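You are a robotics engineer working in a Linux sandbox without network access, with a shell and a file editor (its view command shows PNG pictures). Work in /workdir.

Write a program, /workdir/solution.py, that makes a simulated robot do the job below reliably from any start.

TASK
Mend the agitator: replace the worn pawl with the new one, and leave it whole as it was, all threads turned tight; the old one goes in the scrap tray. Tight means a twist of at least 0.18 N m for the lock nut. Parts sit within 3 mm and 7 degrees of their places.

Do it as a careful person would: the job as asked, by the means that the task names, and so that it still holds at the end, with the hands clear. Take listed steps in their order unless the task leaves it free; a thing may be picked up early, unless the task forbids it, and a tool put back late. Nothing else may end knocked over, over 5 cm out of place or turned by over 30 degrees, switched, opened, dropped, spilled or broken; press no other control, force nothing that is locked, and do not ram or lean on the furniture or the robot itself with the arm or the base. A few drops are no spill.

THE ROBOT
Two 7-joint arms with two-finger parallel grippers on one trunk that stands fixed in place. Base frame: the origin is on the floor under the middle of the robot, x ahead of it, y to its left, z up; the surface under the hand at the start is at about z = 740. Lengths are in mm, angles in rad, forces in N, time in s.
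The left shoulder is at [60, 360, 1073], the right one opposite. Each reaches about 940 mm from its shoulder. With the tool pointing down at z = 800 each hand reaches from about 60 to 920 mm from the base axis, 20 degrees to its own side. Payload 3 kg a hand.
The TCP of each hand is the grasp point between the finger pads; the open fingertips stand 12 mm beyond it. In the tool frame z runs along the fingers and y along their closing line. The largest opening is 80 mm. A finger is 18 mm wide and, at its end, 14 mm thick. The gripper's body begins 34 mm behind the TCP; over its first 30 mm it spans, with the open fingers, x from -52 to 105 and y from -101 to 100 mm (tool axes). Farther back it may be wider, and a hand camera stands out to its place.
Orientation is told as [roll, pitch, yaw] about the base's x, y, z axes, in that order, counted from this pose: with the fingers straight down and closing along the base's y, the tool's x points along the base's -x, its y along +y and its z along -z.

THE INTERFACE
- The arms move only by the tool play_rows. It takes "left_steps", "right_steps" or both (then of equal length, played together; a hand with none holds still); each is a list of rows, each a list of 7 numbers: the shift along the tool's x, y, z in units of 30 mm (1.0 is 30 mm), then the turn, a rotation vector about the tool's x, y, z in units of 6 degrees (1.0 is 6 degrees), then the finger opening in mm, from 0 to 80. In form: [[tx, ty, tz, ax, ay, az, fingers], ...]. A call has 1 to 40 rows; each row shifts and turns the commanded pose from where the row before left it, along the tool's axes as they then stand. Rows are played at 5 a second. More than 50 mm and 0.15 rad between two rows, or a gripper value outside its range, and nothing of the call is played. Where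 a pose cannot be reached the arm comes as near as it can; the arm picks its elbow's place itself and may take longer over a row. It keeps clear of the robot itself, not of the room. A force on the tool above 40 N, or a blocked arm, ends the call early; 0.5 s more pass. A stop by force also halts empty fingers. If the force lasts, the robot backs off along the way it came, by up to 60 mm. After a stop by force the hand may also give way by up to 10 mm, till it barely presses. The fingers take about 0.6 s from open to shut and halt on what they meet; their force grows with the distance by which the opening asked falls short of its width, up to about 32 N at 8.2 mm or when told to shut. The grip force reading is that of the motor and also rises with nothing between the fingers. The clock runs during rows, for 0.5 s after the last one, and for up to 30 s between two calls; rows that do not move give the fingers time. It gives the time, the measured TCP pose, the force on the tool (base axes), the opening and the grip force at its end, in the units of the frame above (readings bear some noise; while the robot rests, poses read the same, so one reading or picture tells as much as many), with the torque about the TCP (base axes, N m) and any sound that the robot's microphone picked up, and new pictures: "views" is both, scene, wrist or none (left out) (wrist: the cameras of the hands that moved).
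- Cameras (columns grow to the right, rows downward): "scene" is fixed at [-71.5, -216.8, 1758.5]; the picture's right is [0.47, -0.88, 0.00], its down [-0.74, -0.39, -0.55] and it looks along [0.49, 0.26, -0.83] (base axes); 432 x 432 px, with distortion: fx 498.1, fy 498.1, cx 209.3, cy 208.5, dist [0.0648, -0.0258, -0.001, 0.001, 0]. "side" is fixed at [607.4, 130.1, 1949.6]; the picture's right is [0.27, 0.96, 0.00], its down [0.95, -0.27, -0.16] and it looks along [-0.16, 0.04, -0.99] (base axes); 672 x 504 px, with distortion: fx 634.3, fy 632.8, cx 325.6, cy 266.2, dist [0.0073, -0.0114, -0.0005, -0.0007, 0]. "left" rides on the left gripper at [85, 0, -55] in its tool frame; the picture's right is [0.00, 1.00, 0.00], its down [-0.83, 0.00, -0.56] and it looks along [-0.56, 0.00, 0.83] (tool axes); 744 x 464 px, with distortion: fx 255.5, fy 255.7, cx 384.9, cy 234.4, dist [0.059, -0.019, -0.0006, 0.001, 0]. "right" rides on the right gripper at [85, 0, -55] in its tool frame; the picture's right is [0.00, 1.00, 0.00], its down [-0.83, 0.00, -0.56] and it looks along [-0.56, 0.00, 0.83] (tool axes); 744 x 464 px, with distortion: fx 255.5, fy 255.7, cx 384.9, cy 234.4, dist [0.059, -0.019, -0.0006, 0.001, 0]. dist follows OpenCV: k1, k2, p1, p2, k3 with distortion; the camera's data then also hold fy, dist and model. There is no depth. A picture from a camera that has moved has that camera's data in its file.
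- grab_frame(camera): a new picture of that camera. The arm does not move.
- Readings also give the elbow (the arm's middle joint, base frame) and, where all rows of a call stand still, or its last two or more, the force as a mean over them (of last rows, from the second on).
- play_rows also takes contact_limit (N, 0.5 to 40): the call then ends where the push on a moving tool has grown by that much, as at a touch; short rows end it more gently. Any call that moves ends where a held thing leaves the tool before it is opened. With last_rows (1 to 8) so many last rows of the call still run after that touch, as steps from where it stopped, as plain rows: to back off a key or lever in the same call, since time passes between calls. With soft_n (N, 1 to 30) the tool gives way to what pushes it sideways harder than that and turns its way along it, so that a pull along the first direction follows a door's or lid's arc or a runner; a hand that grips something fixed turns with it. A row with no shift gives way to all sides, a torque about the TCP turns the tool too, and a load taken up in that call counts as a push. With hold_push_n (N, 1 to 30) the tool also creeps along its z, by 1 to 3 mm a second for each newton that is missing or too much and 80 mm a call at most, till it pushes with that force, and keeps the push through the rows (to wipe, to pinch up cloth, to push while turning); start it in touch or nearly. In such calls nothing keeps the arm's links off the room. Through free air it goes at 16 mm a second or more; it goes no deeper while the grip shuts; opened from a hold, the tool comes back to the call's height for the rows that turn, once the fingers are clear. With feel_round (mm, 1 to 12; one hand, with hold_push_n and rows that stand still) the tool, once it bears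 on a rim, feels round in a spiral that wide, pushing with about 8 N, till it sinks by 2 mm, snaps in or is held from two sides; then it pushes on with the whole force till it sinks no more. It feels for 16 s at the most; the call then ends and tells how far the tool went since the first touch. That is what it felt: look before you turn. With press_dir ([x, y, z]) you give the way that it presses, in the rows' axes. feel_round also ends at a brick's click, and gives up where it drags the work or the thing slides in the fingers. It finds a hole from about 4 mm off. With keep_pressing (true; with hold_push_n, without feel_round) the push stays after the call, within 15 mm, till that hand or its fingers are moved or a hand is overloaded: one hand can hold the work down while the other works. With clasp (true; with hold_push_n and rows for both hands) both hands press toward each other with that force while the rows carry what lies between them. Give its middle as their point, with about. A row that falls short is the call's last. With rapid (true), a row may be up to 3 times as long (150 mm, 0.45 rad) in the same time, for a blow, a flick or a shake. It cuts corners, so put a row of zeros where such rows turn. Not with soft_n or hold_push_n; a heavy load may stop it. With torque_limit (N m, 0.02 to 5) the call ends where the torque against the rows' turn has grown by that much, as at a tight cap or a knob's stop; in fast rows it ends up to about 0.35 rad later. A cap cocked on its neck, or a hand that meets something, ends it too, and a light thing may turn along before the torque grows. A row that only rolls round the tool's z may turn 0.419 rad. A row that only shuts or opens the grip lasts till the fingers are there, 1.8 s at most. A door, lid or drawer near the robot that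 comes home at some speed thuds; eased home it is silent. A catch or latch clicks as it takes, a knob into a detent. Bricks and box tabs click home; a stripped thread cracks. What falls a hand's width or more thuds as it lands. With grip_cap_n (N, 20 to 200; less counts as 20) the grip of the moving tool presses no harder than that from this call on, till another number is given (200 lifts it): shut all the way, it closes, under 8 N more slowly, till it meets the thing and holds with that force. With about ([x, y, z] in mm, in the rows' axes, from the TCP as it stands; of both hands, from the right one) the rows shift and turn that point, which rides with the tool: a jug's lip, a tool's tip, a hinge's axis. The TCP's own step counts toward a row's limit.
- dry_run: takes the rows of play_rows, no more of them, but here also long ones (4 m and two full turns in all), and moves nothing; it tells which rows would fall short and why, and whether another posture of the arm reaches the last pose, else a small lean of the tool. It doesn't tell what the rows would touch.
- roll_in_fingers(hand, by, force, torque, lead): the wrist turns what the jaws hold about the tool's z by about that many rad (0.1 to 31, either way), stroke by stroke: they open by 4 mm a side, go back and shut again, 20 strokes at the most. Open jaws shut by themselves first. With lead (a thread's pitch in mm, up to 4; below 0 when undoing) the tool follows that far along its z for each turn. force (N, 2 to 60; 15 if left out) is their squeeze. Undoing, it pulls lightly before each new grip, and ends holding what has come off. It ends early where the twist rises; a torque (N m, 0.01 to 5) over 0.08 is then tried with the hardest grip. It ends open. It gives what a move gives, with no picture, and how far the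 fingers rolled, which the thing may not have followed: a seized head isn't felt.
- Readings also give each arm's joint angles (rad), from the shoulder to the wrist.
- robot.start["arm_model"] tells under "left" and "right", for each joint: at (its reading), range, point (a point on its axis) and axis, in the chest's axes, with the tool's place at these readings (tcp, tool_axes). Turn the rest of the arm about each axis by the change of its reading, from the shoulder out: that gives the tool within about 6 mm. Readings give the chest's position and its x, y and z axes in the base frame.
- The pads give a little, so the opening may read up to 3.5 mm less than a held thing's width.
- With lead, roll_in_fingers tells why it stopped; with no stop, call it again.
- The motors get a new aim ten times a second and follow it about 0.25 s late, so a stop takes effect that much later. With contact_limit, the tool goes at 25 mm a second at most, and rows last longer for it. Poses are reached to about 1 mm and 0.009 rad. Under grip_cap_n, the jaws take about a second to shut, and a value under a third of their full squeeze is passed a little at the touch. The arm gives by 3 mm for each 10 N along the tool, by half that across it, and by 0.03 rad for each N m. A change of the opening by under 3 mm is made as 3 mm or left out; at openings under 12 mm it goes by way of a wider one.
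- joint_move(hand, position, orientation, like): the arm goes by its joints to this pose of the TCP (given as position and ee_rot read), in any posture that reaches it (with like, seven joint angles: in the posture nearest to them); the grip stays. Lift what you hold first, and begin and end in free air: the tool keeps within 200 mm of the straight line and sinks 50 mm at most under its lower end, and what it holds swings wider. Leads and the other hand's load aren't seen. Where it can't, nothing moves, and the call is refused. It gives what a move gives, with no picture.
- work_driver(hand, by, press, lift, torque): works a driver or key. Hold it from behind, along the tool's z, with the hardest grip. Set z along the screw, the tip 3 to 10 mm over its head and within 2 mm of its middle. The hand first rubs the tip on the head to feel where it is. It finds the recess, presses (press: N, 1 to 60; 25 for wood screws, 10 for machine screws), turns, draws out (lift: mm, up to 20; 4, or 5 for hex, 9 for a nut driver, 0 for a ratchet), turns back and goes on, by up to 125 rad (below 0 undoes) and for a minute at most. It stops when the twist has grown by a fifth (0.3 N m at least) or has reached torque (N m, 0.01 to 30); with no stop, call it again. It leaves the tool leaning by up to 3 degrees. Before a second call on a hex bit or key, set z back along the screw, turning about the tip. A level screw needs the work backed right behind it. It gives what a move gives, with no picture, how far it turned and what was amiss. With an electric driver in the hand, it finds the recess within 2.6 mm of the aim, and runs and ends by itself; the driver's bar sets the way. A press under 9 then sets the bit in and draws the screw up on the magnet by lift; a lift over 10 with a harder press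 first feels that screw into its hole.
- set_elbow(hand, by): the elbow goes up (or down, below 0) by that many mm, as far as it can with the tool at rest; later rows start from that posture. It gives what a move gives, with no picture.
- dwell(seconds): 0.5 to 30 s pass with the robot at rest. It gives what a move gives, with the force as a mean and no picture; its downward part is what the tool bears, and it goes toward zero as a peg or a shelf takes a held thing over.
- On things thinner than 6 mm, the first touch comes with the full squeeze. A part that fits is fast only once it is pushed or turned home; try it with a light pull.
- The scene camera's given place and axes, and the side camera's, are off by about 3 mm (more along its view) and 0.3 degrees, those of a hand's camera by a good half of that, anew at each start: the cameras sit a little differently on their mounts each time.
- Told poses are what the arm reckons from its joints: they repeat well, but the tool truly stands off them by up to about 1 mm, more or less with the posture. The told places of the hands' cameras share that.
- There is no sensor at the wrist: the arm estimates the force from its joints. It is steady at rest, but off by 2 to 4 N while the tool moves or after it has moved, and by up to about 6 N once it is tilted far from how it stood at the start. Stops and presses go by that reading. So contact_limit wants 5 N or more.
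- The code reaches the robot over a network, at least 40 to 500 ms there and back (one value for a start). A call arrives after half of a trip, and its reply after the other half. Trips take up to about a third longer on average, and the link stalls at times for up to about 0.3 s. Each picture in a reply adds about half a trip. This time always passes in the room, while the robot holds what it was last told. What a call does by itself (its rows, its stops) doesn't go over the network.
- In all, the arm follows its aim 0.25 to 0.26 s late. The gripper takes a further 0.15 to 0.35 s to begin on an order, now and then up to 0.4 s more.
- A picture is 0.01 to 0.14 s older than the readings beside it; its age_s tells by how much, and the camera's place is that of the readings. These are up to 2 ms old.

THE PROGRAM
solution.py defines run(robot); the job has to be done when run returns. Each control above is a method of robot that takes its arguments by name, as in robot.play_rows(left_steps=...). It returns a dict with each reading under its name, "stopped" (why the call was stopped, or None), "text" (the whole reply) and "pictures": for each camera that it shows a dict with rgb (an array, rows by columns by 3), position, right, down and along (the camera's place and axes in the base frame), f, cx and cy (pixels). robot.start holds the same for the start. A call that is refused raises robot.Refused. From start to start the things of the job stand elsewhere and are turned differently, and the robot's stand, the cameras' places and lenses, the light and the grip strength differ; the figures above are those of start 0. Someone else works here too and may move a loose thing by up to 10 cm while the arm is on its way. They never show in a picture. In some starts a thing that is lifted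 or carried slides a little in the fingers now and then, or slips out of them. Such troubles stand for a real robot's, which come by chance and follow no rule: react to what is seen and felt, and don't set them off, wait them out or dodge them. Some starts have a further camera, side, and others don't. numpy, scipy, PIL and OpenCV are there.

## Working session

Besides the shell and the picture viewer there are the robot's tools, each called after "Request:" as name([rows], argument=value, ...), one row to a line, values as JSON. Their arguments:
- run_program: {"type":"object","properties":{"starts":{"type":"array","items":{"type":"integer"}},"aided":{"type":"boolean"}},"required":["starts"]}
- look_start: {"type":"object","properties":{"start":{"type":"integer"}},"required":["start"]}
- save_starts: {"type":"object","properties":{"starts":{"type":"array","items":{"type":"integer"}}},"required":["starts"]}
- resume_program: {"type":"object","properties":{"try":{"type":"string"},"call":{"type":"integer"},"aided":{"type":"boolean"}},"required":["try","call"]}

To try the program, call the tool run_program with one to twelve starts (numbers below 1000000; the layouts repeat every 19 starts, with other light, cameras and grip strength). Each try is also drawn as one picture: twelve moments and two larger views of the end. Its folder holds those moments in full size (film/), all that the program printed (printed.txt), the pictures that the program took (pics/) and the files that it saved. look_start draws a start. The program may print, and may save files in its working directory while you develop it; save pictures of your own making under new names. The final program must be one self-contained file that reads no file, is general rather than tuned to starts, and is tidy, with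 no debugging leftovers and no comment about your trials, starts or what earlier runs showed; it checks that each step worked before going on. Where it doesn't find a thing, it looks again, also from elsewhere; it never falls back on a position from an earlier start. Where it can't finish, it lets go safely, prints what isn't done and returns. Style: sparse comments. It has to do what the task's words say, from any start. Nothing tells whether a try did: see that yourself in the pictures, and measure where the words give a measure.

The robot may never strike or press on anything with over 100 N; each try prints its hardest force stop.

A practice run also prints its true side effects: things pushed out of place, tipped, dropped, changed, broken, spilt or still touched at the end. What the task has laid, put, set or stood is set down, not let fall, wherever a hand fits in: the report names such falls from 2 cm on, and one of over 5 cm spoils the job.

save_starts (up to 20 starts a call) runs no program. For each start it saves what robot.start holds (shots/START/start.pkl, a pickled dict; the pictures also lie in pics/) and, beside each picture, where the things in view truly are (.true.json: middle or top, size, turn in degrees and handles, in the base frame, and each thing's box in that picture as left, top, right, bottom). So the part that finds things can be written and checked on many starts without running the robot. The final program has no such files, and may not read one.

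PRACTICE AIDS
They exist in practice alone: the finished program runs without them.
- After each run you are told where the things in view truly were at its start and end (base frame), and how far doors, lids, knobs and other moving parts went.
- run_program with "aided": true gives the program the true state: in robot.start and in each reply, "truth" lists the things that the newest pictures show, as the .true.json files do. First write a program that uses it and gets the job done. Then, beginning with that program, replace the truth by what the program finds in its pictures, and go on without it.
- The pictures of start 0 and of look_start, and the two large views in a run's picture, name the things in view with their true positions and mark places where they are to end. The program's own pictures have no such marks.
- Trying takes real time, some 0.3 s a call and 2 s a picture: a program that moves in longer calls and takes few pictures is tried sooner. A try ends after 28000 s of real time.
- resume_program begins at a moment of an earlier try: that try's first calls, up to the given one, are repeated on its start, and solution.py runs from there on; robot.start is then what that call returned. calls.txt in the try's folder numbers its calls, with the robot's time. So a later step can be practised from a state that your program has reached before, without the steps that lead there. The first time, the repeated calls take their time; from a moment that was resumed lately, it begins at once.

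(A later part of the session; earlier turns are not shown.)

Request:
run_program(starts=[304,305,306,307,308,309,310,311,312,313,314,315])

```text
start 304: the program ran to its end; ended at 832 s after 282 calls; force stops 0; side effects: none; picture: runs/049_start304/film.png
truly, at the start (base frame, mm): new pawl middle [351.0, -161.0, 748.0], turned -77.0 degrees; agitator auger middle [460.0, 110.0, 883.0], turned -90.0 degrees; softener cap middle [460.0, 110.0, 952.0], turned -90.0 degrees; scrap tray top [649.0, -119.0, 744.0], turned -112.0 degrees; leaflet middle [741.0, 348.0, 873.0], turned -98.0 degrees
truly, at the end (base frame, mm): new pawl middle [434.0, 110.0, 858.0], turned 179.0 degrees; agitator auger middle [461.0, 110.0, 883.0], turned -101.0 degrees; softener cap middle [460.0, 110.0, 952.0], turned -90.0 degrees; worn pawl middle [645.0, -117.0, 752.0], turned 160.0 degrees; scrap tray top [649.0, -119.0, 744.0], turned -112.0 degrees
Trying again: the auger slipped out of the fingers.
The agitator is mended.

start 305: the program ran to its end; ended at 807 s after 248 calls; force stops 0; side effects: none; picture: runs/049_start305/film.png
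truly, at the start (base frame, mm): new pawl middle [565.0, -59.0, 748.0], turned 7.0 degrees; agitator auger middle [660.0, 160.0, 883.0], turned -90.0 degrees; softener cap middle [660.0, 160.0, 952.0], turned -90.0 degrees; scrap tray top [861.0, -110.0, 744.0], turned -67.0 degrees
truly, at the end (base frame, mm): new pawl middle [633.0, 160.0, 858.0], turned -179.0 degrees; agitator auger middle [660.0, 160.0, 883.0], turned -89.0 degrees; softener cap middle [660.0, 160.0, 952.0], turned -90.0 degrees; worn pawl middle [863.0, -113.0, 752.0], turned -160.0 degrees; scrap tray top [862.0, -110.0, 744.0], turned -67.0 degrees
The agitator is mended.

start 306: the program ran to its end; ended at 848 s after 254 calls; force stops 0; side effects: none; picture: runs/049_start306/film.png
truly, at the start (base frame, mm): new pawl middle [460.0, 172.0, 748.0], turned -27.0 degrees; agitator auger middle [660.0, 260.0, 883.0], turned -90.0 degrees; softener cap middle [660.0, 260.0, 952.0], turned -90.0 degrees; scrap tray top [684.0, 23.0, 744.0], turned -17.0 degrees
truly, at the end (base frame, mm): new pawl middle [634.0, 260.0, 858.0], turned 179.0 degrees; agitator auger middle [659.0, 260.0, 883.0], turned -90.0 degrees; softener cap middle [660.0, 260.0, 952.0], turned -90.0 degrees; worn pawl middle [685.0, 20.0, 752.0], turned -120.0 degrees; scrap tray top [685.0, 23.0, 744.0], turned -17.0 degrees
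The agitator is mended.

start 307: the program ran to its end; ended at 816 s after 264 calls; force stops 0; side effects: none; picture: runs/049_start307/film.png
truly, at the start (base frame, mm): new pawl middle [575.0, 1.0, 748.0], turned 112.0 degrees; agitator auger middle [560.0, 160.0, 883.0], turned -90.0 degrees; softener cap middle [560.0, 160.0, 952.0], turned -90.0 degrees; scrap tray top [503.0, -96.0, 744.0], turned -84.0 degrees
truly, at the end (base frame, mm): new pawl middle [534.0, 161.0, 858.0], turned 180.0 degrees; agitator auger middle [559.0, 161.0, 883.0], turned -91.0 degrees; softener cap middle [560.0, 160.0, 952.0], turned -90.0 degrees; worn pawl middle [502.0, -100.0, 752.0], turned -180.0 degrees; scrap tray top [503.0, -96.0, 744.0], turned -84.0 degrees
The agitator is mended.

start 308: the program ran to its end; ended at 799 s after 251 calls; force stops 0; side effects: none; picture: runs/049_start308/film.png
truly, at the start (base frame, mm): new pawl middle [427.0, -100.0, 748.0], turned 122.0 degrees; agitator auger middle [610.0, 210.0, 883.0], turned -90.0 degrees; softener cap middle [610.0, 210.0, 952.0], turned -90.0 degrees; scrap tray top [677.0, -43.0, 744.0], turned 119.0 degrees; agitator base middle [610.0, 210.0, 847.0], turned -90.0 degrees
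truly, at the end (base frame, mm): new pawl middle [584.0, 210.0, 858.0], turned 179.0 degrees; agitator auger middle [610.0, 211.0, 883.0], turned -90.0 degrees; softener cap middle [610.0, 210.0, 952.0], turned -90.0 degrees; worn pawl middle [676.0, -46.0, 752.0], turned -160.0 degrees; scrap tray top [677.0, -43.0, 744.0], turned 119.0 degrees
The agitator is mended.

start 309: the program ran to its end; ended at 932 s after 310 calls; force stops 0; side effects: none; picture: runs/049_start309/film.png
truly, at the start (base frame, mm): new pawl middle [448.0, -94.0, 748.0], turned -163.0 degrees; agitator auger middle [610.0, 210.0, 883.0], turned -90.0 degrees; softener cap middle [610.0, 210.0, 952.0], turned -90.0 degrees; scrap tray top [632.0, -96.0, 744.0], turned 65.0 degrees; scrap tray middle [632.0, -96.0, 754.0], turned 65.0 degrees
truly, at the end (base frame, mm): new pawl middle [584.0, 210.0, 858.0], turned 179.0 degrees; agitator auger middle [610.0, 210.0, 883.0], turned -89.0 degrees; softener cap middle [610.0, 210.0, 952.0], turned -90.0 degrees; worn pawl middle [630.0, -97.0, 752.0], turned 160.0 degrees; scrap tray top [632.0, -96.0, 744.0], turned 65.0 degrees
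Trying again: the lock nut slipped out of the fingers.
The agitator is mended.

start 310: the program ran to its end; ended at 843 s after 277 calls; force stops 0; side effects: none; picture: runs/049_start310/film.png
truly, at the start (base frame, mm): new pawl middle [580.0, 107.0, 748.0], turned -48.0 degrees; agitator auger middle [610.0, 260.0, 883.0], turned -90.0 degrees; softener cap middle [610.0, 260.0, 952.0], turned -90.0 degrees; scrap tray top [590.0, -94.0, 744.0], turned -2.0 degrees; agitator base middle [610.0, 260.0, 847.0], turned -90.0 degrees
truly, at the end (base frame, mm): new pawl middle [584.0, 260.0, 858.0], turned 180.0 degrees; agitator auger middle [610.0, 261.0, 883.0], turned -94.0 degrees; softener cap middle [610.0, 260.0, 952.0], turned -90.0 degrees; worn pawl middle [589.0, -96.0, 752.0], turned -100.0 degrees; scrap tray top [590.0, -94.0, 744.0], turned -2.0 degrees
Trying again: the auger slipped out of the fingers.
The agitator is mended.

start 311: the program ran to its end; ended at 855 s after 257 calls; force stops 0; side effects: none; picture: runs/049_start311/film.png
truly, at the start (base frame, mm): new pawl middle [593.0, -22.0, 748.0], turned -7.0 degrees; agitator auger middle [660.0, 310.0, 883.0], turned -90.0 degrees; softener cap middle [660.0, 310.0, 952.0], turned -90.0 degrees; scrap tray top [727.0, 94.0, 744.0], turned -60.0 degrees; scrap tray middle [727.0, 94.0, 754.0], turned -60.0 degrees
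truly, at the end (base frame, mm): new pawl middle [634.0, 309.0, 858.0], turned 179.0 degrees; agitator auger middle [660.0, 309.0, 883.0], turned -90.0 degrees; softener cap middle [660.0, 310.0, 952.0], turned -90.0 degrees; worn pawl middle [728.0, 92.0, 752.0], turned -160.0 degrees; scrap tray top [728.0, 93.0, 744.0], turned -60.0 degrees
The agitator is mended.

start 312: the program ran to its end; ended at 777 s after 250 calls; force stops 0; side effects: none; picture: runs/049_start312/film.png
truly, at the start (base frame, mm): new pawl middle [820.0, 2.0, 748.0], turned -148.0 degrees; agitator auger middle [760.0, 210.0, 883.0], turned -90.0 degrees; softener cap middle [760.0, 210.0, 952.0], turned -90.0 degrees; scrap tray top [706.0, -110.0, 744.0], turned -147.0 degrees; scrap tray middle [706.0, -110.0, 754.0], turned -147.0 degrees
truly, at the end (base frame, mm): new pawl middle [734.0, 211.0, 858.0], turned 179.0 degrees; agitator auger middle [759.0, 211.0, 883.0], turned -90.0 degrees; softener cap middle [760.0, 210.0, 952.0], turned -90.0 degrees; worn pawl middle [703.0, -109.0, 752.0], turned 120.0 degrees; scrap tray top [706.0, -110.0, 744.0], turned -147.0 degrees
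The agitator is mended.

start 313: the program ran to its end; ended at 781 s after 262 calls; force stops 0; side effects: none; picture: runs/049_start313/film.png
truly, at the start (base frame, mm): new pawl middle [525.0, -64.0, 748.0], turned 104.0 degrees; agitator auger middle [610.0, 160.0, 883.0], turned -90.0 degrees; softener cap middle [610.0, 160.0, 952.0], turned -90.0 degrees; scrap tray top [684.0, -19.0, 744.0], turned -180.0 degrees
truly, at the end (base frame, mm): new pawl middle [584.0, 160.0, 858.0], turned -180.0 degrees; agitator auger middle [610.0, 160.0, 883.0], turned -90.0 degrees; softener cap middle [610.0, 160.0, 952.0], turned -90.0 degrees; worn pawl middle [684.0, -24.0, 752.0], turned -100.0 degrees; scrap tray top [684.0, -19.0, 744.0], turned -180.0 degrees
The agitator is mended.

start 314: the program ran to its end; ended at 796 s after 252 calls; force stops 0; side effects: none; picture: runs/049_start314/film.png
truly, at the start (base frame, mm): new pawl middle [573.0, -141.0, 748.0], turned -61.0 degrees; agitator auger middle [760.0, 110.0, 883.0], turned -90.0 degrees; softener cap middle [760.0, 110.0, 952.0], turned -90.0 degrees; scrap tray top [823.0, -106.0, 744.0], turned 166.0 degrees
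truly, at the end (base frame, mm): new pawl middle [734.0, 110.0, 858.0], turned -180.0 degrees; agitator auger middle [760.0, 110.0, 883.0], turned -90.0 degrees; softener cap middle [760.0, 110.0, 952.0], turned -90.0 degrees; worn pawl middle [823.0, -111.0, 752.0], turned -100.0 degrees; scrap tray top [823.0, -106.0, 744.0], turned 166.0 degrees
The agitator is mended.

start 315: the program ran to its end; ended at 814 s after 288 calls; force stops 0; side effects: none; picture: runs/049_start315/film.png
truly, at the start (base frame, mm): new pawl middle [461.0, -107.0, 748.0], turned -176.0 degrees; agitator auger middle [610.0, 210.0, 883.0], turned -90.0 degrees; softener cap middle [610.0, 210.0, 952.0], turned -90.0 degrees; scrap tray top [725.0, -9.0, 744.0], turned -167.0 degrees; agitator base middle [610.0, 210.0, 847.0], turned -90.0 degrees
truly, at the end (base frame, mm): new pawl middle [584.0, 210.0, 858.0], turned -179.0 degrees; agitator auger middle [609.0, 210.0, 883.0], turned -90.0 degrees; softener cap middle [610.0, 210.0, 952.0], turned -90.0 degrees; worn pawl middle [726.0, -13.0, 752.0], turned -80.0 degrees; scrap tray top [725.0, -9.0, 744.0], turned -167.0 degrees
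The agitator is mended.
```

View /workdir/runs/049_start304/film.png

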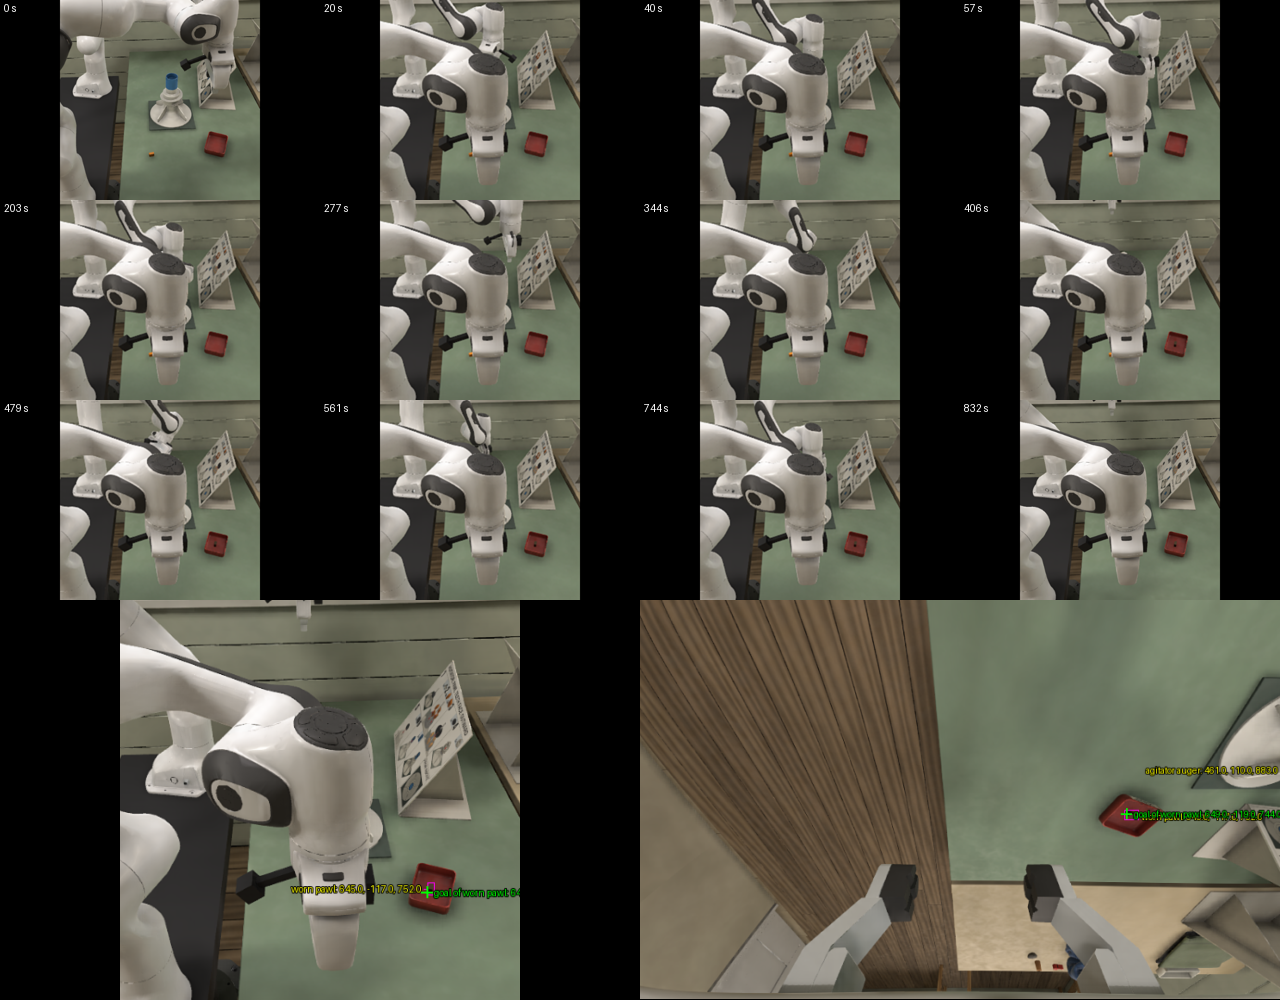

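```bash
cd /workdir && cp final.py final_049.py && wc -l src/*.py && cat runs/049_start304/printed.txt && grep -n "^def \|^class \|    def " src/g_job.py
```

```text
  133 src/a_head.py
  210 src/b_view.py
  247 src/c_part.py
   77 src/d_kin.py
  215 src/e_arm.py
  321 src/f_hands.py
  635 src/g_job.py
 1838 total
Trying again: the auger slipped out of the fingers.
The agitator is mended.
4:class Seat:
13:class Job(Hands):
16:    def __init__(self, robot):
34:    def steps(self):
44:    def carry_out(self, step):
57:    def recover(self, trouble):
68:    def unload(self, arm):
75:    def first_views(self):
83:    def survey(self):
113:    def set_axis(self, part):
119:    def marks(self, part, shift=(0.0, 0.0, 0.0), twist=0.0, tilt=(0.0, 0.0)):
141:    def measure(self, part, views, lift=1.0):
158:    def find(self, part):
177:    def hangs_on_shaft(self, auger):
192:    def note_seated(self, part, height=0.0):
196:    def miss(self, part):
202:    def unsure(self, part):
207:    def locate(self, part):
217:    def viewing_grip(self, part, liked_yaw):
228:    def examine(self, part, liked_yaw):
262:    def find_teeth(self, view):
279:    def shows_socket(self, view):
286:    def in_tray(self, view):
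297:    def round_grips(self, part):
307:    def pocket_grip(self, arm, pawl, cost=0.0):
311:    def plain_grips(self, part, arms):
319:    def righting_grips(self, part):
330:    def inspect(self, grip):
349:    def take(self, part, grips):
379:    def make_room(self, part):
390:    def nudge(self, part):
419:    def relocate(self, grip, grips):
428:    def lift_off(self, grip):
439:    def unscrew(self, arm):
454:    def take_off(self, part):
462:    def find_worn(self):
479:    def scrap_worn(self):
483:        def grips(part):
499:    def tray_pose(self, arm):
507:    def lay_in_tray(self, arm):
531:    def fit_new(self):
539:    def insert(self, arm, height, slack):
563:    def press_cap(self, arm):
574:    def screw_on(self, arm):
578:    def put_back(self, part):
592:    def let_go(self, grip, fast=True):
607:    def withdraw(self):
620:def run(robot):
```

```bash
cd /workdir && cat src/a_head.py src/b_view.py
```

```text
"""Replace the worn pawl of a washing machine agitator.

Cap, lock nut, auger and retainer are taken off and parked, the pawls are swapped and
the stack is built up again. Lengths are in mm and angles in degrees, in the base frame.
"""
import copy
from contextlib import suppress
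from dataclasses import dataclass
from functools import partial
from itertools import product

import cv2
import numpy as np
from scipy import ndimage, optimize
from scipy.spatial import ConvexHull
from scipy.spatial.transform import Rotation

UP = np.array([0.0, 0.0, 1.0])
TOOL_DOWN = np.diag([-1.0, 1.0, -1.0])
CAMERA = np.array([85.0, 0.0, -55.0])
# The outline of an open finger's pad as the hand's camera sees it, in the tool frame.
PAD = np.array([[9.1, 48.6, 9.1], [9.1, 38.5, 9.0], [-0.5, 41.5, 13.5], [-0.3, 41.5, 11.9], [-3.3, 40.0, 12.0],
                [-7.3, 40.0, 10.2], [-7.6, 40.0, 5.9], [-8.0, 41.5, 3.9], [-11.2, 41.5, 2.8], [-9.3, 40.4, -5.2],
                [-9.6, 48.7, -5.2], [7.1, 48.5, -5.2], [9.1, 49.0, -5.7], [9.1, 49.5, 7.4]])

TABLE = 740.0
TRAY_FLOOR = TABLE + 4
SHAFT_TOP = TABLE + 213
TALLEST = TABLE + 270
HIGH = TABLE + 360
PAWL_CIRCLE = 26.0
PLATE = 115.0
FOREARM = 60.0
BENDS = (0, -70, 70, -140, 140, -210, 210)
# Places round the agitator from which the whole table can be seen: x, y and the hand's yaw.
SEARCH_STANDS = [(-160, 0, 0), (-160, 260, 0), (-160, -260, 0), (-160, 500, 0), (-160, -500, 0),
                 (60, 170, -40), (60, -170, 40), (140, -330, 0)]


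class Failed(Exception):
    """A step could not be done."""


class Unreachable(Failed):
    """A hand can't get to a pose."""


class Misplaced(Failed):
    """A part does not sit where it belongs."""


class Dropped(Failed):
    """A held part has left the fingers."""

    def __init__(self, arm, part):
        super().__init__(f"the {part.name} slipped out of the fingers")
        self.arm, self.part = arm, part


def turn(axis, degrees):
    return Rotation.from_euler(axis, degrees, degrees=True).as_matrix()


def hand_pose(yaw=0.0, lean=0.0):
    """Tool axes; a positive lean lifts the camera's side, a negative one lowers it."""
    return turn("z", yaw) @ turn("y", lean) @ TOOL_DOWN


def yaw_of(axes):
    return float(np.degrees(np.arctan2(-axes[0, 1], axes[1, 1])))


def lean_of(axes):
    return float(np.degrees(np.arctan2(axes[2, 0], -axes[2, 2])))


def heading(yaw):
    return turn("z", yaw)[:, 0]


def bearing(vector):
    return float(np.degrees(np.arctan2(vector[1], vector[0])))


def wrap(degrees, period=360.0):
    return (degrees + period / 2) % period - period / 2


def at(point, z):
    return np.array([point[0], point[1], z], float)


def norm(vector):
    return float(np.linalg.norm(vector))


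def apart(a, b):
    """Distance as seen from above."""
    return norm(np.subtract(a[:2], b[:2]))


def angle_between(a, b):
    return float(np.degrees(Rotation.from_matrix(a.T @ b).magnitude()))


def thin_out(poses, step):
    """As few of the poses as rows of this length allow."""
    kept = poses[:1]
    for pose, (position, axes) in zip(poses[1:], poses[2:]):
        if norm(position - kept[-1][0]) > step or angle_between(axes, kept[-1][1]) > 8.2:
            kept.append(pose)
    return kept + poses[-1:]


def rings(*profile, count=32):
    """Points of a round body, from pairs of radius and height."""
    angles = np.linspace(0, 2 * np.pi, count, endpoint=False)
    return np.concatenate([np.c_[r * np.cos(angles), r * np.sin(angles), np.full(count, z)] for r, z in profile])


def box(xs, ys, zs):
    return np.array([[x, y, z] for x in xs for y in ys for z in zs], float)


def hand_points(opening):
    """Points on the fingers, palm, camera and wrist, in the tool frame."""
    half, across = opening / 2, np.linspace(-101, 101, 9)
    return np.concatenate([
        box((-9, 9), (-half - 14, -half, half, half + 14), (12, -5)), box((-10, 10), (-half - 28, half + 28), (-20,)),
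        box((-19, 0, 19), across, (-34,)), box((-30, 30), across, (-64, -100)), box((-52,), (-18, 18), (-44, -80)),
        box((78, 93), (-20, 20), (-49,)), box((50, 110), (-20, 20), (-72,)),
        rings((52, -105), (52, -160), (55, -230), count=8)])


class View:
    """A picture with its camera. Colours are taken relative to the table top."""

    def __init__(self, picture, origin=None, table_colour=None):
        self.origin = np.array(picture["position"] if origin is None else origin, float)
        self.axes = np.array([picture["right"], picture["down"], picture["along"]], float)
        self.focal = np.array([picture["f"], picture.get("fy", picture["f"])], float)
        self.middle = np.array([picture["cx"], picture["cy"]], float)
        self.distortion = np.array(picture.get("dist", np.zeros(5)), float)
        rgb = cv2.GaussianBlur(picture["rgb"].astype(np.float32), (0, 0), 0.8) + 2
        self.hidden = np.zeros(rgb.shape[:2], np.uint8)
        self.table_colour = self.usual_colour(rgb) if table_colour is None else table_colour
        rgb /= self.table_colour
        total = rgb.sum(axis=2)
        red, blue = (rgb[..., 0] - rgb[..., 1]) / total, (rgb[..., 2] - rgb[..., 1]) / total
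        tint = cv2.GaussianBlur(red, (0, 0), 1.0), cv2.GaussianBlur(blue, (0, 0), 1.0)
        self.table = (np.abs(tint[0]) < 0.03) & (np.abs(tint[1]) < 0.03) & (tint[0] + tint[1] < 0.035)
        level = np.median(total[self.table] if self.table.any() else total)
        shade, warmth = np.log(level / total), 3 * (rgb[..., 0] - rgb[..., 2]) / level
        grey = np.minimum((tint[0] + tint[1]) / 0.08, 2.0 - np.abs(tint[0] - tint[1]) / 0.05).clip(0, 1)
        self.paints = {
            "blue": np.minimum((blue - red) / 0.27, blue / 0.15).clip(0, 1.2),
            "orange": np.minimum(warmth / 0.7, (0.06 - blue - 0.3 * red) / 0.04).clip(0, 1.2),
            "red": (np.minimum(red, red + blue) / 0.35).clip(0, 1.2),
            "brown": np.minimum((red - blue) / 0.13, np.minimum((0.27 - red) / 0.07, (0.4 - warmth) / 0.1)).clip(0, 1),
            "black": grey * (0.6 + 3 * shade).clip(0, 1),
            "white": grey * (1.4 - 3 * shade).clip(0, 1),
            "dark": shade,
            "light": -shade,
        }
        # The floor is as brown as the worn pawl, which may lie at the table's edge.
        self.paints["brown"][wide_areas(self.paints["brown"] > 0.45, 50)] = 0

    def usual_colour(self, rgb):
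        grid = np.stack(np.meshgrid(np.arange(300.0, 850, 10), np.arange(-400.0, 600, 10), TABLE), -1)
        pixels = self.project(grid.reshape(-1, 3))
        column, row = pixels[self.shows(pixels)].round().astype(int).T
        colours = rgb[row, column]
        return np.median(colours / colours.sum(axis=1, keepdims=True), axis=0)

    def project(self, points):
        local = (np.asarray(points, float) - self.origin) @ self.axes.T
        depth = np.maximum(local[..., 2], 1.0)
        x, y = local[..., 0] / depth, local[..., 1] / depth
        k1, k2, p1, p2, k3 = self.distortion
        r = np.minimum(x * x + y * y, 3.5)
        gain = 1 + r * (k1 + r * (k2 + r * k3))
        cross = 2 * np.clip(x * y, -2, 2)
        bent = [x * gain + p1 * cross + p2 * (r + 2 * np.minimum(x * x, r)),
                y * gain + p2 * cross + p1 * (r + 2 * np.minimum(y * y, r))]
        return np.stack(bent, axis=-1) * self.focal + self.middle

    def on_level(self, pixel, z):
        """Where the ray through a pixel meets a level plane; None if it never does."""
        flat = ((np.asarray(pixel, float) - self.middle) / self.focal).reshape(1, 1, 2)
        ray = np.r_[cv2.undistortPoints(flat, np.eye(3), self.distortion).ravel(), 1.0] @ self.axes
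        if ray[2] > -0.05 or self.origin[2] <= z:
            return None
        return self.origin + ray * (z - self.origin[2]) / ray[2]

    def shows(self, pixels, border=2):
        height, width = self.hidden.shape
        column, row = np.moveaxis(pixels, -1, 0)
        inside = (column >= border) & (column < width - 1 - border) & (row >= border) & (row < height - 1 - border)
        row, column = (np.where(inside, index, 0).astype(int) for index in (row, column))
        return inside & (self.hidden[row, column] == 0)

    def silhouette(self, points):
        return cv2.convexHull(self.project(points).clip(-3000, 3000).astype(np.float32))

    def hide(self, points):
        cv2.fillConvexPoly(self.hidden, self.silhouette(points).round().astype(np.int32), 1)

    def without(self, bodies):
        view = copy.copy(self)
        view.hidden = self.hidden.copy()
        for points in bodies:
            view.hide(points)
        return view

    def sample(self, paint, pixels):
        return ndimage.map_coordinates(self.paints[paint], [pixels[..., 1], pixels[..., 0]], order=1, mode="nearest")

    def blobs(self, paint):
        """Convex outlines of the solid patches of a paint; black ones have to stand out from the dark base plate."""
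        if paint != "black":
            return self.patches(paint, 0.45)
        return [hull for level in (0.45, 0.68) for hull in self.patches(paint, level)
                if self.sample(paint, (hull + centroid(hull)) / 2).max() > 0.68]

    def patches(self, paint, level):
        mask = ((self.paints[paint] > level) & (self.hidden == 0)).astype(np.uint8)
        if paint in ("black", "white", "brown"):
            mask = cv2.morphologyEx(mask, cv2.MORPH_OPEN, np.ones((3, 3), np.uint8))
        hulls = []
        for contour in cv2.findContours(mask, cv2.RETR_LIST, cv2.CHAIN_APPROX_SIMPLE)[0]:
            area = -cv2.contourArea(contour, oriented=True)
            corners = (contour + [[-0.5, -0.5], [0.5, -0.5], [0.5, 0.5], [-0.5, 0.5]]).astype(np.float32)
            hull = cv2.convexHull(corners.reshape(-1, 1, 2))
            if area > max(12, 0.5 * cv2.contourArea(hull)):
                hulls.append(hull)
        return hulls

    def open_table(self):
        """The large patches of table colour, without the likes of it on other things."""
        solid = cv2.morphologyEx(self.table.astype(np.uint8), cv2.MORPH_OPEN, np.ones((5, 5), np.uint8))
        _, patches, stats, _ = cv2.connectedComponentsWithStats(solid, connectivity=4)
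        return (solid > 0) & (stats[patches, cv2.CC_STAT_AREA] > 0.05 * solid.size)

    def table_share(self, pixels):
        column, row = pixels[self.shows(pixels)].astype(int).T
        return self.table[row, column].sum() / len(pixels)

    def table_around(self, outline):
        blend, normals = outline_samples(outline.reshape(-1, 2), True)
        return self.table_share(blend @ outline.reshape(-1, 2) + 6 * normals)


def wide_areas(mask, radius):
    """The parts of a mask that a disc of this radius can sweep."""
    core = cv2.distanceTransform(cv2.medianBlur(mask.astype(np.uint8), 5), cv2.DIST_L2, 5) > radius
    return cv2.distanceTransform((~core).astype(np.uint8), cv2.DIST_L2, 5) < radius


def centroid(outline):
    moments = cv2.moments(outline)
    return np.array([moments["m10"], moments["m01"]]) / max(moments["m00"], 1e-9)


def overlap(a, b):
    common = cv2.intersectConvexConvex(a, b)[0]
    return common / max(cv2.contourArea(a) + cv2.contourArea(b) - common, 1e-9)


def outline_samples(pixels, convex):
    """Weights that blend the pixels into samples along their outline, and outward normals."""
    ring = np.arange(len(pixels))
    if convex:
        ring = cv2.convexHull(pixels.astype(np.float32), returnPoints=False).ravel()
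    if cv2.contourArea(pixels[ring].astype(np.float32), oriented=True) < 0:
        ring = ring[::-1]
    edges = pixels[np.roll(ring, -1)] - pixels[ring]
    lengths = np.linalg.norm(edges, axis=1) + 1e-9
    ends = np.cumsum(lengths)
    count = int(np.clip(ends[-1] / 1.5, 24, 160))
    along = (np.arange(count) + 0.5) * ends[-1] / count
    edge = np.searchsorted(ends, along)
    share = (ends[edge] - along) / lengths[edge]
    blend = np.zeros((count, len(pixels)))
    blend[np.arange(count), ring[edge]] = share
    blend[np.arange(count), np.roll(ring, -1)[edge]] += 1 - share
    return blend, edges[edge, ::-1] * [1, -1] / lengths[edge, None]


def fit_outline(views, model, doubt, reach=8.0, convex=True):
    """Fit a model's outline to the edges in the views.

    model maps small changes of pose to pairs of paint and points; doubt is the expected size of
    each change. Gives the changes and the share of the visible outline that lies on an edge, in
    the view where that is least.
    """
    doubt = np.array(doubt, float)
    change = np.zeros(len(doubt))
    for span in (reach, 0.6 * reach, 2.5, 2.0):
        steps = np.arange(-span - 2, span + 2.1, 0.5)
        bodies = model(change)
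        nudged = [model(change + step) for step in 0.01 * np.eye(len(doubt))]
        gaps, slopes, owners, visible = [], [], [], np.zeros(len(views))
        for number, view in enumerate(views):
            for i, (paint, points) in enumerate(bodies):
                blend, normals = outline_samples(view.project(points).clip(-3000, 3000), convex)
                pixels = view.project(blend @ points)
                profile = view.sample(paint, pixels[:, None] + steps[:, None] * normals[:, None])
                drop = profile[:, :-6] - profile[:, 6:]
                peak = 1 + (drop * (1 - 0.3 * (steps[3:-3] / span) ** 2))[:, 1:-1].argmax(axis=1)
                before, top, after = (drop[np.arange(len(peak)), peak + k] for k in (-1, 0, 1))
                between = 0.25 * (after - before) / np.maximum(2 * top - before - after, 1e-6)
                gap = steps[3 + peak] + between.clip(-0.5, 0.5)
                slope = np.stack([((view.project(blend @ other[i][1]) - pixels) * normals).sum(axis=1) / 0.01
                                  for other in nudged], axis=1)
                shown = view.shows(pixels + 3 * normals) & view.shows(pixels - 3 * normals)
                used = shown & (top > 0.15)
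                visible[number] += shown.sum()
                gaps.append(gap[used])
                slopes.append(slope[used])
                owners += [number] * used.sum()
        gaps, slopes = np.concatenate(gaps), np.concatenate(slopes)
        step, rest = np.zeros(len(doubt)), gaps
        for scale in np.geomspace(span, 0.35 * span, 6):
            weighted = slopes.T * 0.2 / (1 + (rest / scale) ** 2) ** 2
            step = np.linalg.solve(weighted @ slopes + np.diag(doubt ** -2), weighted @ gaps - change / doubt ** 2)
            rest = gaps - slopes @ step
        change = change + step
    hits = np.bincount(np.array(owners, int), np.abs(rest) < 1.5, len(views))
    return change, float(min(hits[visible > 11] / visible[visible > 11], default=0.0))


def best_shift(views, bodies, radius):
    """The level shift that lays the bodies' outlines best on edges, by trying them all."""
    steps = np.linspace(-radius, radius, 19)
    shifts = box(steps, steps, (0,))
    score = -1e-3 * np.linalg.norm(shifts, axis=1) / radius
    for view in views:
        for paint, points in bodies:
            blend, normals = outline_samples(view.project(points).clip(-3000, 3000), True)
            pixels = view.project(shifts[:, None] + blend @ points)
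            drop = view.sample(paint, pixels - 3 * normals) - view.sample(paint, pixels + 3 * normals)
            score += (drop.clip(-0.5, 0.5) * view.shows(pixels)).mean(axis=1)
    return shifts[score.argmax()]
```

```bash
cd /workdir && cat src/c_part.py src/d_kin.py
```

```text
class Part:
    """A loose thing: its shape about its middle, where it is and how it lies.

    level is the height of its middle when fitted, perch how much higher it sits when merely laid on.
    neck and waist are height and width of where it is held when upright and when toppled.
    place is "seat", "table", "hand", "tray" or "lost"; doubt is how far off the centre may be.
    tumbled says that it may lie any way up, examined that this has been checked from close by.
    """

    def __init__(self, name, paint, points, level=0.0, perch=0.0, neck=(0, None), waist=(0, None), tilts=(90, 180)):
        self.name, self.paint, self.points = name, paint, points
        self.level, self.perch, self.neck, self.waist = TABLE + level, perch, neck, waist
        self.round_body = len(points) > 30
        self.rests = [np.eye(3)] + [turn("y", tilt) @ turn("z", spin) for tilt in tilts
                                    for spin in ((0,) if self.round_body or tilt == 180 else (0, 90, 180, 270))]
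        self.place, self.centre, self.yaw, self.rest, self.doubt = "seat", None, 0.0, self.rests[0], np.inf
        self.tumbled = self.examined = False
        self.seat, self.misses, self.second_looks = None, [], 1

    def __eq__(self, other):
        return self.name == other.name

    @property
    def axes(self):
        return turn("z", self.yaw) @ self.rest

    @property
    def tilt(self):
        return float(np.degrees(np.arccos(self.rest[2, 2])))

    @property
    def upright(self):
        return self.tilt < 1

    @property
    def lying(self):
        return 1 < self.tilt < 179

    @property
    def has_yaw(self):
        return self.lying or not self.round_body

    @property
    def half_height(self):
        return float(-(self.points @ self.rest[2]).min())

    @property
    def top(self):
        return at(self.centre, self.body()[:, 2].max())

    @property
    def radius(self):
        return float(np.linalg.norm((self.points @ self.rest.T)[:, :2], axis=1).max())

    def body(self, shift=(0.0, 0.0, 0.0), twist=0.0, tilt=(0.0, 0.0)):
        return self.centre + shift + self.points @ (turn("xyz", (*tilt, twist)) @ self.axes).T

    def posed(self, centre, yaw, rest):
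        other = copy.copy(self)
        other.place, other.centre, other.yaw, other.rest = "table", centre, yaw, rest
        return other

    def guesses(self):
        """Copies of the part where it is thought to be: upright, as last seen and on its head."""
        return [self.posed(at(self.centre, TABLE - (self.points @ rest[2]).min()), self.yaw, rest)
                for rest in (self.rests[0], self.rest, self.rests[-1])]

    def lay(self, spot, axes, level=TABLE):
        """Take the pose into which the part sinks when it is let go with these axes."""
        if self.round_body and axes[2, 2] < 0.9:
            axes = axes @ turn("z", bearing(-axes[2]))
        self.rest = max(self.rests, key=lambda rest: rest[2] @ axes[2])
        self.yaw = bearing(axes @ self.rest[0])
        self.place, self.centre = "table", at(spot, level + self.half_height)

    def lose(self, tumbled=True):
        self.place, self.tumbled, self.examined = "lost", self.tumbled or tumbled, False

    def ruled_out(self, point):
        return sum(apart(point, miss) < 25 for miss in self.misses) > 1

    def sightings(self, view, level=TABLE):
        """Copies of the part in the poses that would explain a patch of the picture, the best first."""
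        found = []
        for outline in view.blobs(self.paint):
            if level == TABLE and view.table_around(outline) < 0.35:
                continue
            for rest in self.rests if self.tumbled else self.rests[:1]:
                points = self.points @ rest.T
                height = level - points[:, 2].min()
                middle = view.on_level(centroid(outline), height)
                size = 0 if middle is None else cv2.contourArea(view.silhouette(middle + points))
                if not 0.3 < size / cv2.contourArea(outline) < 3:
                    continue
                trials = []
                for yaw in [self.yaw] if self.round_body and abs(rest[2, 2]) > 0.99 else range(0, 360, 10):
                    turned = points @ turn("z", yaw).T
                    seen = view.on_level(centroid(view.silhouette(middle + turned)), height)
                    if seen is not None:
                        trial = self.posed(2 * middle - seen, yaw, rest)
                        match = overlap(outline, view.silhouette(trial.centre + turned))
                        trials.append((match + self.likeness(trial), trial))
                found += sorted(trials, key=lambda trial: -trial[0])[:1]
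        return [trial for match, trial in sorted(found, key=lambda trial: -trial[0]) if match > 0.72]

    def fit_patches(self, views):
        """Fit the part to its patches in the views that show most of it and by itself; gives their overlap."""
        shares = [view.shows(view.project(self.body()), 6).mean() for view in views]
        pairs = [(view, outline) for view, share in zip(views, shares) if share >= max(0.75, *shares)
                 for outline in view.blobs(self.paint) if overlap(outline, view.silhouette(self.body())) > 0.65]
        if not pairs:
            return 0.0

        def misfit(change):
            body = self.body(at(change, 0), change[2])
            return -np.mean([overlap(outline, view.silhouette(body)) for view, outline in pairs])

        options = {"initial_simplex": np.r_[[[0, 0, 0]], np.diag([6, 6, 15])], "xatol": 0.3}
        fit = optimize.minimize(misfit, np.zeros(3), method="Nelder-Mead", options=options)
        if -fit.fun < 0.87:
            return 0.0
        self.centre, self.yaw, self.doubt = self.centre + at(fit.x, 0), self.yaw + fit.x[2], 3.0
        return -fit.fun

    def likeness(self, other):
        """A small bonus that settles for the known way up, and for lying low, where outlines can't tell."""
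        lower = self.half_height - other.half_height if self.round_body else 0.0
        return 0.015 * (self.axes[:, 2] @ other.axes[:, 2] - 1) + 0.002 * lower

    def track(self, view, others, farthest, least_shown):
        """Take the part's place from a picture, where that knows better."""
        taken = [other for other in others if other.paint == self.paint]
        found = []
        for seen in self.sightings(view):
            distance = norm(seen.centre - view.origin)
            seen.doubt = 0.015 * distance ** 2 / (view.origin[2] - seen.centre[2]) + 0.15 * seen.radius
            shown = view.shows(view.project(seen.body()), 6).mean()
            if (distance < farthest and shown >= least_shown and not self.ruled_out(seen.centre)
                    and all(apart(seen.centre, other.centre) > other.radius for other in taken)):
                found.append(seen)
        if self.place != "lost":
            same = [seen for seen in found if apart(seen.centre, self.centre) < seen.doubt + self.doubt]
            if same:
                found = same if same[0].doubt < self.doubt else []
            elif view.table_share(view.project(self.centre + 0.6 * self.points @ self.axes.T)) > 0.3:
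                found = [seen for seen in found if apart(seen.centre, self.centre) < 160]
            else:
                found = []
        if found:
            self.adopt(found[0])
            self.examined = False

    def adopt(self, other):
        self.place, self.doubt = "table", other.doubt
        self.centre, self.yaw, self.rest = other.centre, other.yaw, other.rest


class Room:
    """The free table top and what stands in the hands' way."""

    CELL = 10.0
    WORK_AREA = 660.0
    CORNER = np.array([0.0, -900.0])
    AGITATOR = ((110, 30), (90, 55), (70, 80), (52, 100), (40, 128), (20, SHAFT_TOP - TABLE))

    def __init__(self, parts):
        self.parts = parts
        self.axis = None
        index = np.stack(np.meshgrid(np.arange(130), np.arange(200), indexing="ij"), axis=-1)
        self.cells = np.dstack([self.CORNER + self.CELL * index, np.full(index.shape[:2], TABLE)])
        self.bare = np.zeros(index.shape[:2], bool)
        self.explained = np.zeros_like(self.bare)
        self.from_edge = self.from_tall = np.full(self.bare.shape, 1e3)

    def distances(self, point):
        return np.linalg.norm(self.cells[..., :2] - point[:2], axis=-1)

    def to_edge(self, point):
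        return self.from_edge.flat[self.distances(point).argmin()]

    def standing(self, skip=()):
        return [part for part in self.parts
                if part.place in ("seat", "table") and part.centre is not None and part not in skip]

    def agitator_body(self, skirt=False):
        return self.axis + rings((112, 14) if skirt else (80, 30), (58, 150), (20, SHAFT_TOP - TABLE))

    def in_front(self, part, eye):
        """The bodies that may cover a part on the table."""
        others = [(other.centre, other.centre + 1.05 * (other.body() - other.centre))
                  for other in self.standing([part]) if other.place == "table"] + [(self.axis, self.agitator_body())]
        return [body for centre, body in others if apart(centre, eye) < apart(part.centre, eye)]

    def on_plate(self, part):
        return np.abs(part.body() - self.axis)[:, :2].max(axis=1).min() < PLATE + 4

    def mark(self, view):
        """Note the bare table that a picture shows; what is never seen bare counts as tall."""
        pixels = view.project(self.cells)
        shown = view.shows(pixels)
        column, row = pixels[shown].round().astype(int).T
        self.bare[shown] |= view.open_table()[row, column]
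        for centre, radius in [(self.axis, 150)] + [(part.centre, part.radius) for part in self.standing()]:
            self.explained |= self.distances(centre) < radius + 25
        clear = ndimage.binary_opening(self.bare | self.explained, iterations=2)
        patches = ndimage.label(ndimage.binary_closing(clear, iterations=2))[0]
        clear = patches == patches.flat[self.distances(self.axis).argmin()]
        # The wall has the table's colour, so the near edge is read where the wall is far.
        far_from_wall = np.abs(self.cells[0, :, 1] - self.axis[1] + 150) < 300
        near_edge = int(np.median(clear[:, far_from_wall].argmax(axis=0)))
        clear[:near_edge] = False
        self.from_edge = self.CELL * ndimage.distance_transform_edt(clear)
        clear[:near_edge + 4] = True
        self.from_tall = self.CELL * (ndimage.distance_transform_edt(clear) - ndimage.distance_transform_edt(~clear))

    def obstacles(self, points, skip=(), agitator=True):
        """For each thing on the table, the points' level distances from it and its height."""
        index = (points[..., :2] - self.CORNER) / self.CELL
        yield ndimage.map_coordinates(self.from_tall, np.moveaxis(index, -1, 0), order=1, mode="nearest"), TALLEST
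        columns = [(part.centre, part.radius, part.top[2])
                   for part in self.standing(skip) if agitator or part.place != "seat"]
        if agitator and self.axis is not None:
            columns += [(self.axis, radius, TABLE + height) for radius, height in self.AGITATOR]
        for centre, radius, top in columns:
            yield np.linalg.norm(points[..., :2] - centre[:2], axis=-1) - radius, top

    def clearance(self, points, skip=(), agitator=True):
        """The least gap between the points and the things on the table or the wall's side of the work area."""
        gaps = [np.maximum(distance, points[:, 2] - top) for distance, top in self.obstacles(points, skip, agitator)]
        return float(np.min(gaps + [self.axis[1] + self.WORK_AREA - points[:, 1]]))

    def safe_height(self, points, margin=15.0):
        heights = [np.where(distance < margin, top, TABLE + margin) for distance, top in self.obstacles(points)]
        return np.max(heights, axis=0) + margin

    def free_spots(self, part, near):
        """Spots with room for the part, the roomy ones close to a point first."""
        edge = self.from_edge - part.radius
        plate = np.abs(self.cells - self.axis)[..., :2].max(axis=-1) - PLATE - 10
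        others = [self.distances(other.centre) - other.radius for other in self.standing([part])]
        gap = np.min([plate] + others, axis=0) - part.radius
        cost = 0.5 * self.distances(near) - np.minimum(gap, 70) - np.minimum(edge, 100)
        cost[(edge < 35) | (gap < 30) | (self.distances(self.axis) > self.WORK_AREA - 140)] = np.inf
        cost, cells = cost[::3, ::3].ravel(), self.cells[::3, ::3].reshape(-1, 3)
        return [cells[i] for i in np.argsort(cost) if np.isfinite(cost[i])]


class Kinematics:
    """The arm's chain, used to choose postures and to judge reach."""

    def __init__(self, start, side):
        model = start["arm_model"][side]
        chest = np.array(start["chest axes"], float).T
        origin = np.array(start["chest position"], float)
        self.zero = np.array(model["at"], float)
        self.low, self.high = np.array(model["range"], float).T
        self.points = np.array(model["point"], float) @ chest.T + origin
        self.axes = np.array(model["axis"], float) @ chest.T
        self.axes /= np.linalg.norm(self.axes, axis=1)[:, None]
        self.tcp = chest @ model["tcp"] + origin
        self.tool = chest @ np.array(model["tool_axes"], float).T
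        self.shoulder, self.mirror = self.points[0], -np.sign(self.axes[0, 2])
        self.solved = {}

    def forward(self, q):
        turns = Rotation.from_rotvec(self.axes * (q - self.zero)[:, None]).as_matrix()
        rot, shift = np.eye(3), np.zeros(3)
        points, axes = np.empty((7, 3)), np.empty((7, 3))
        for i in range(7):
            points[i], axes[i] = rot @ self.points[i] + shift, rot @ self.axes[i]
            shift = shift + rot @ (self.points[i] - turns[i] @ self.points[i])
            rot = rot @ turns[i]
        return rot @ self.tcp + shift, rot @ self.tool, points, axes

    def descend(self, q, position, axes):
        for _ in range(60):
            tcp, tool, points, joint_axes = self.forward(q)
            error = np.r_[(position - tcp) / 400, Rotation.from_matrix(axes @ tool.T).as_rotvec()]
            if norm(error) < 1e-3:
                return q
            jacobian = np.c_[np.cross(joint_axes, tcp - points) / 400, joint_axes].T
            step = jacobian.T @ np.linalg.solve(jacobian @ jacobian.T + 2e-3 * np.eye(6), error)
            q = np.clip(q + step / max(1.0, np.abs(step).max() / 0.4), self.low, self.high)
        return None

    def ease(self, q):
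        """How far a posture is from joint limits and from the stretched arm, in rad."""
        return float(min((q - self.low).min(), (self.high - q).min(), q[3] - 0.47))

    def solve(self, position, axes):
        """An elbow-up posture for the pose and its ease; (None, -1) if there is none."""
        key = tuple(np.r_[position / 4, 30 * axes.ravel()].round())
        if key not in self.solved:
            self.solved[key] = self.best_posture(position, axes)
        return self.solved[key]

    def best_posture(self, position, axes):
        best, best_score = None, -np.inf
        way = -self.mirror * np.radians(bearing(position - self.shoulder))
        roll = (way + self.mirror * np.radians(yaw_of(axes)) - self.low[6] + 0.25) % (2 * np.pi) + self.low[6] - 0.25
        for spread in (0.0, -0.5, 0.5):
            seed = [way - spread, 0.3, spread, 1.9, 0.0, 0.9, roll]
            q = self.descend(np.clip(seed, self.low, self.high), position, axes)
            if q is not None:
                score = min(self.ease(q), 0.4) - 0.1 * abs(q[2]) - 0.05 * abs(q[4])
                if score > best_score:
                    best, best_score = q, score
        return (None, -1.0) if best is None else (best, self.ease(best))

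    def leading_to(self, target, position, axes):
        """The posture at a position from which a straight move ends in the best one for the target."""
        q = self.solve(target, axes)[0]
        for point in np.linspace(target, position, 7):
            q = None if q is None else self.descend(q, point, axes)
        return q if q is not None and self.ease(q) > 0.05 else self.solve(position, axes)[0]

    def forearm(self, q):
        """Middles of balls that cover the forearm, which bows to one side, and the wrist."""
        _, _, points, axes = self.forward(q)
        back, aside, up = self.mirror * axes[4:]
        bow = np.array([[0, 0], [0, 75], [65, 75], [130, 70], [190, 35], [250, 0], [320, 0], [384, 0]])
        return np.r_[points[5] + bow @ [back, -aside], [points[6] + 107 * up]]
```

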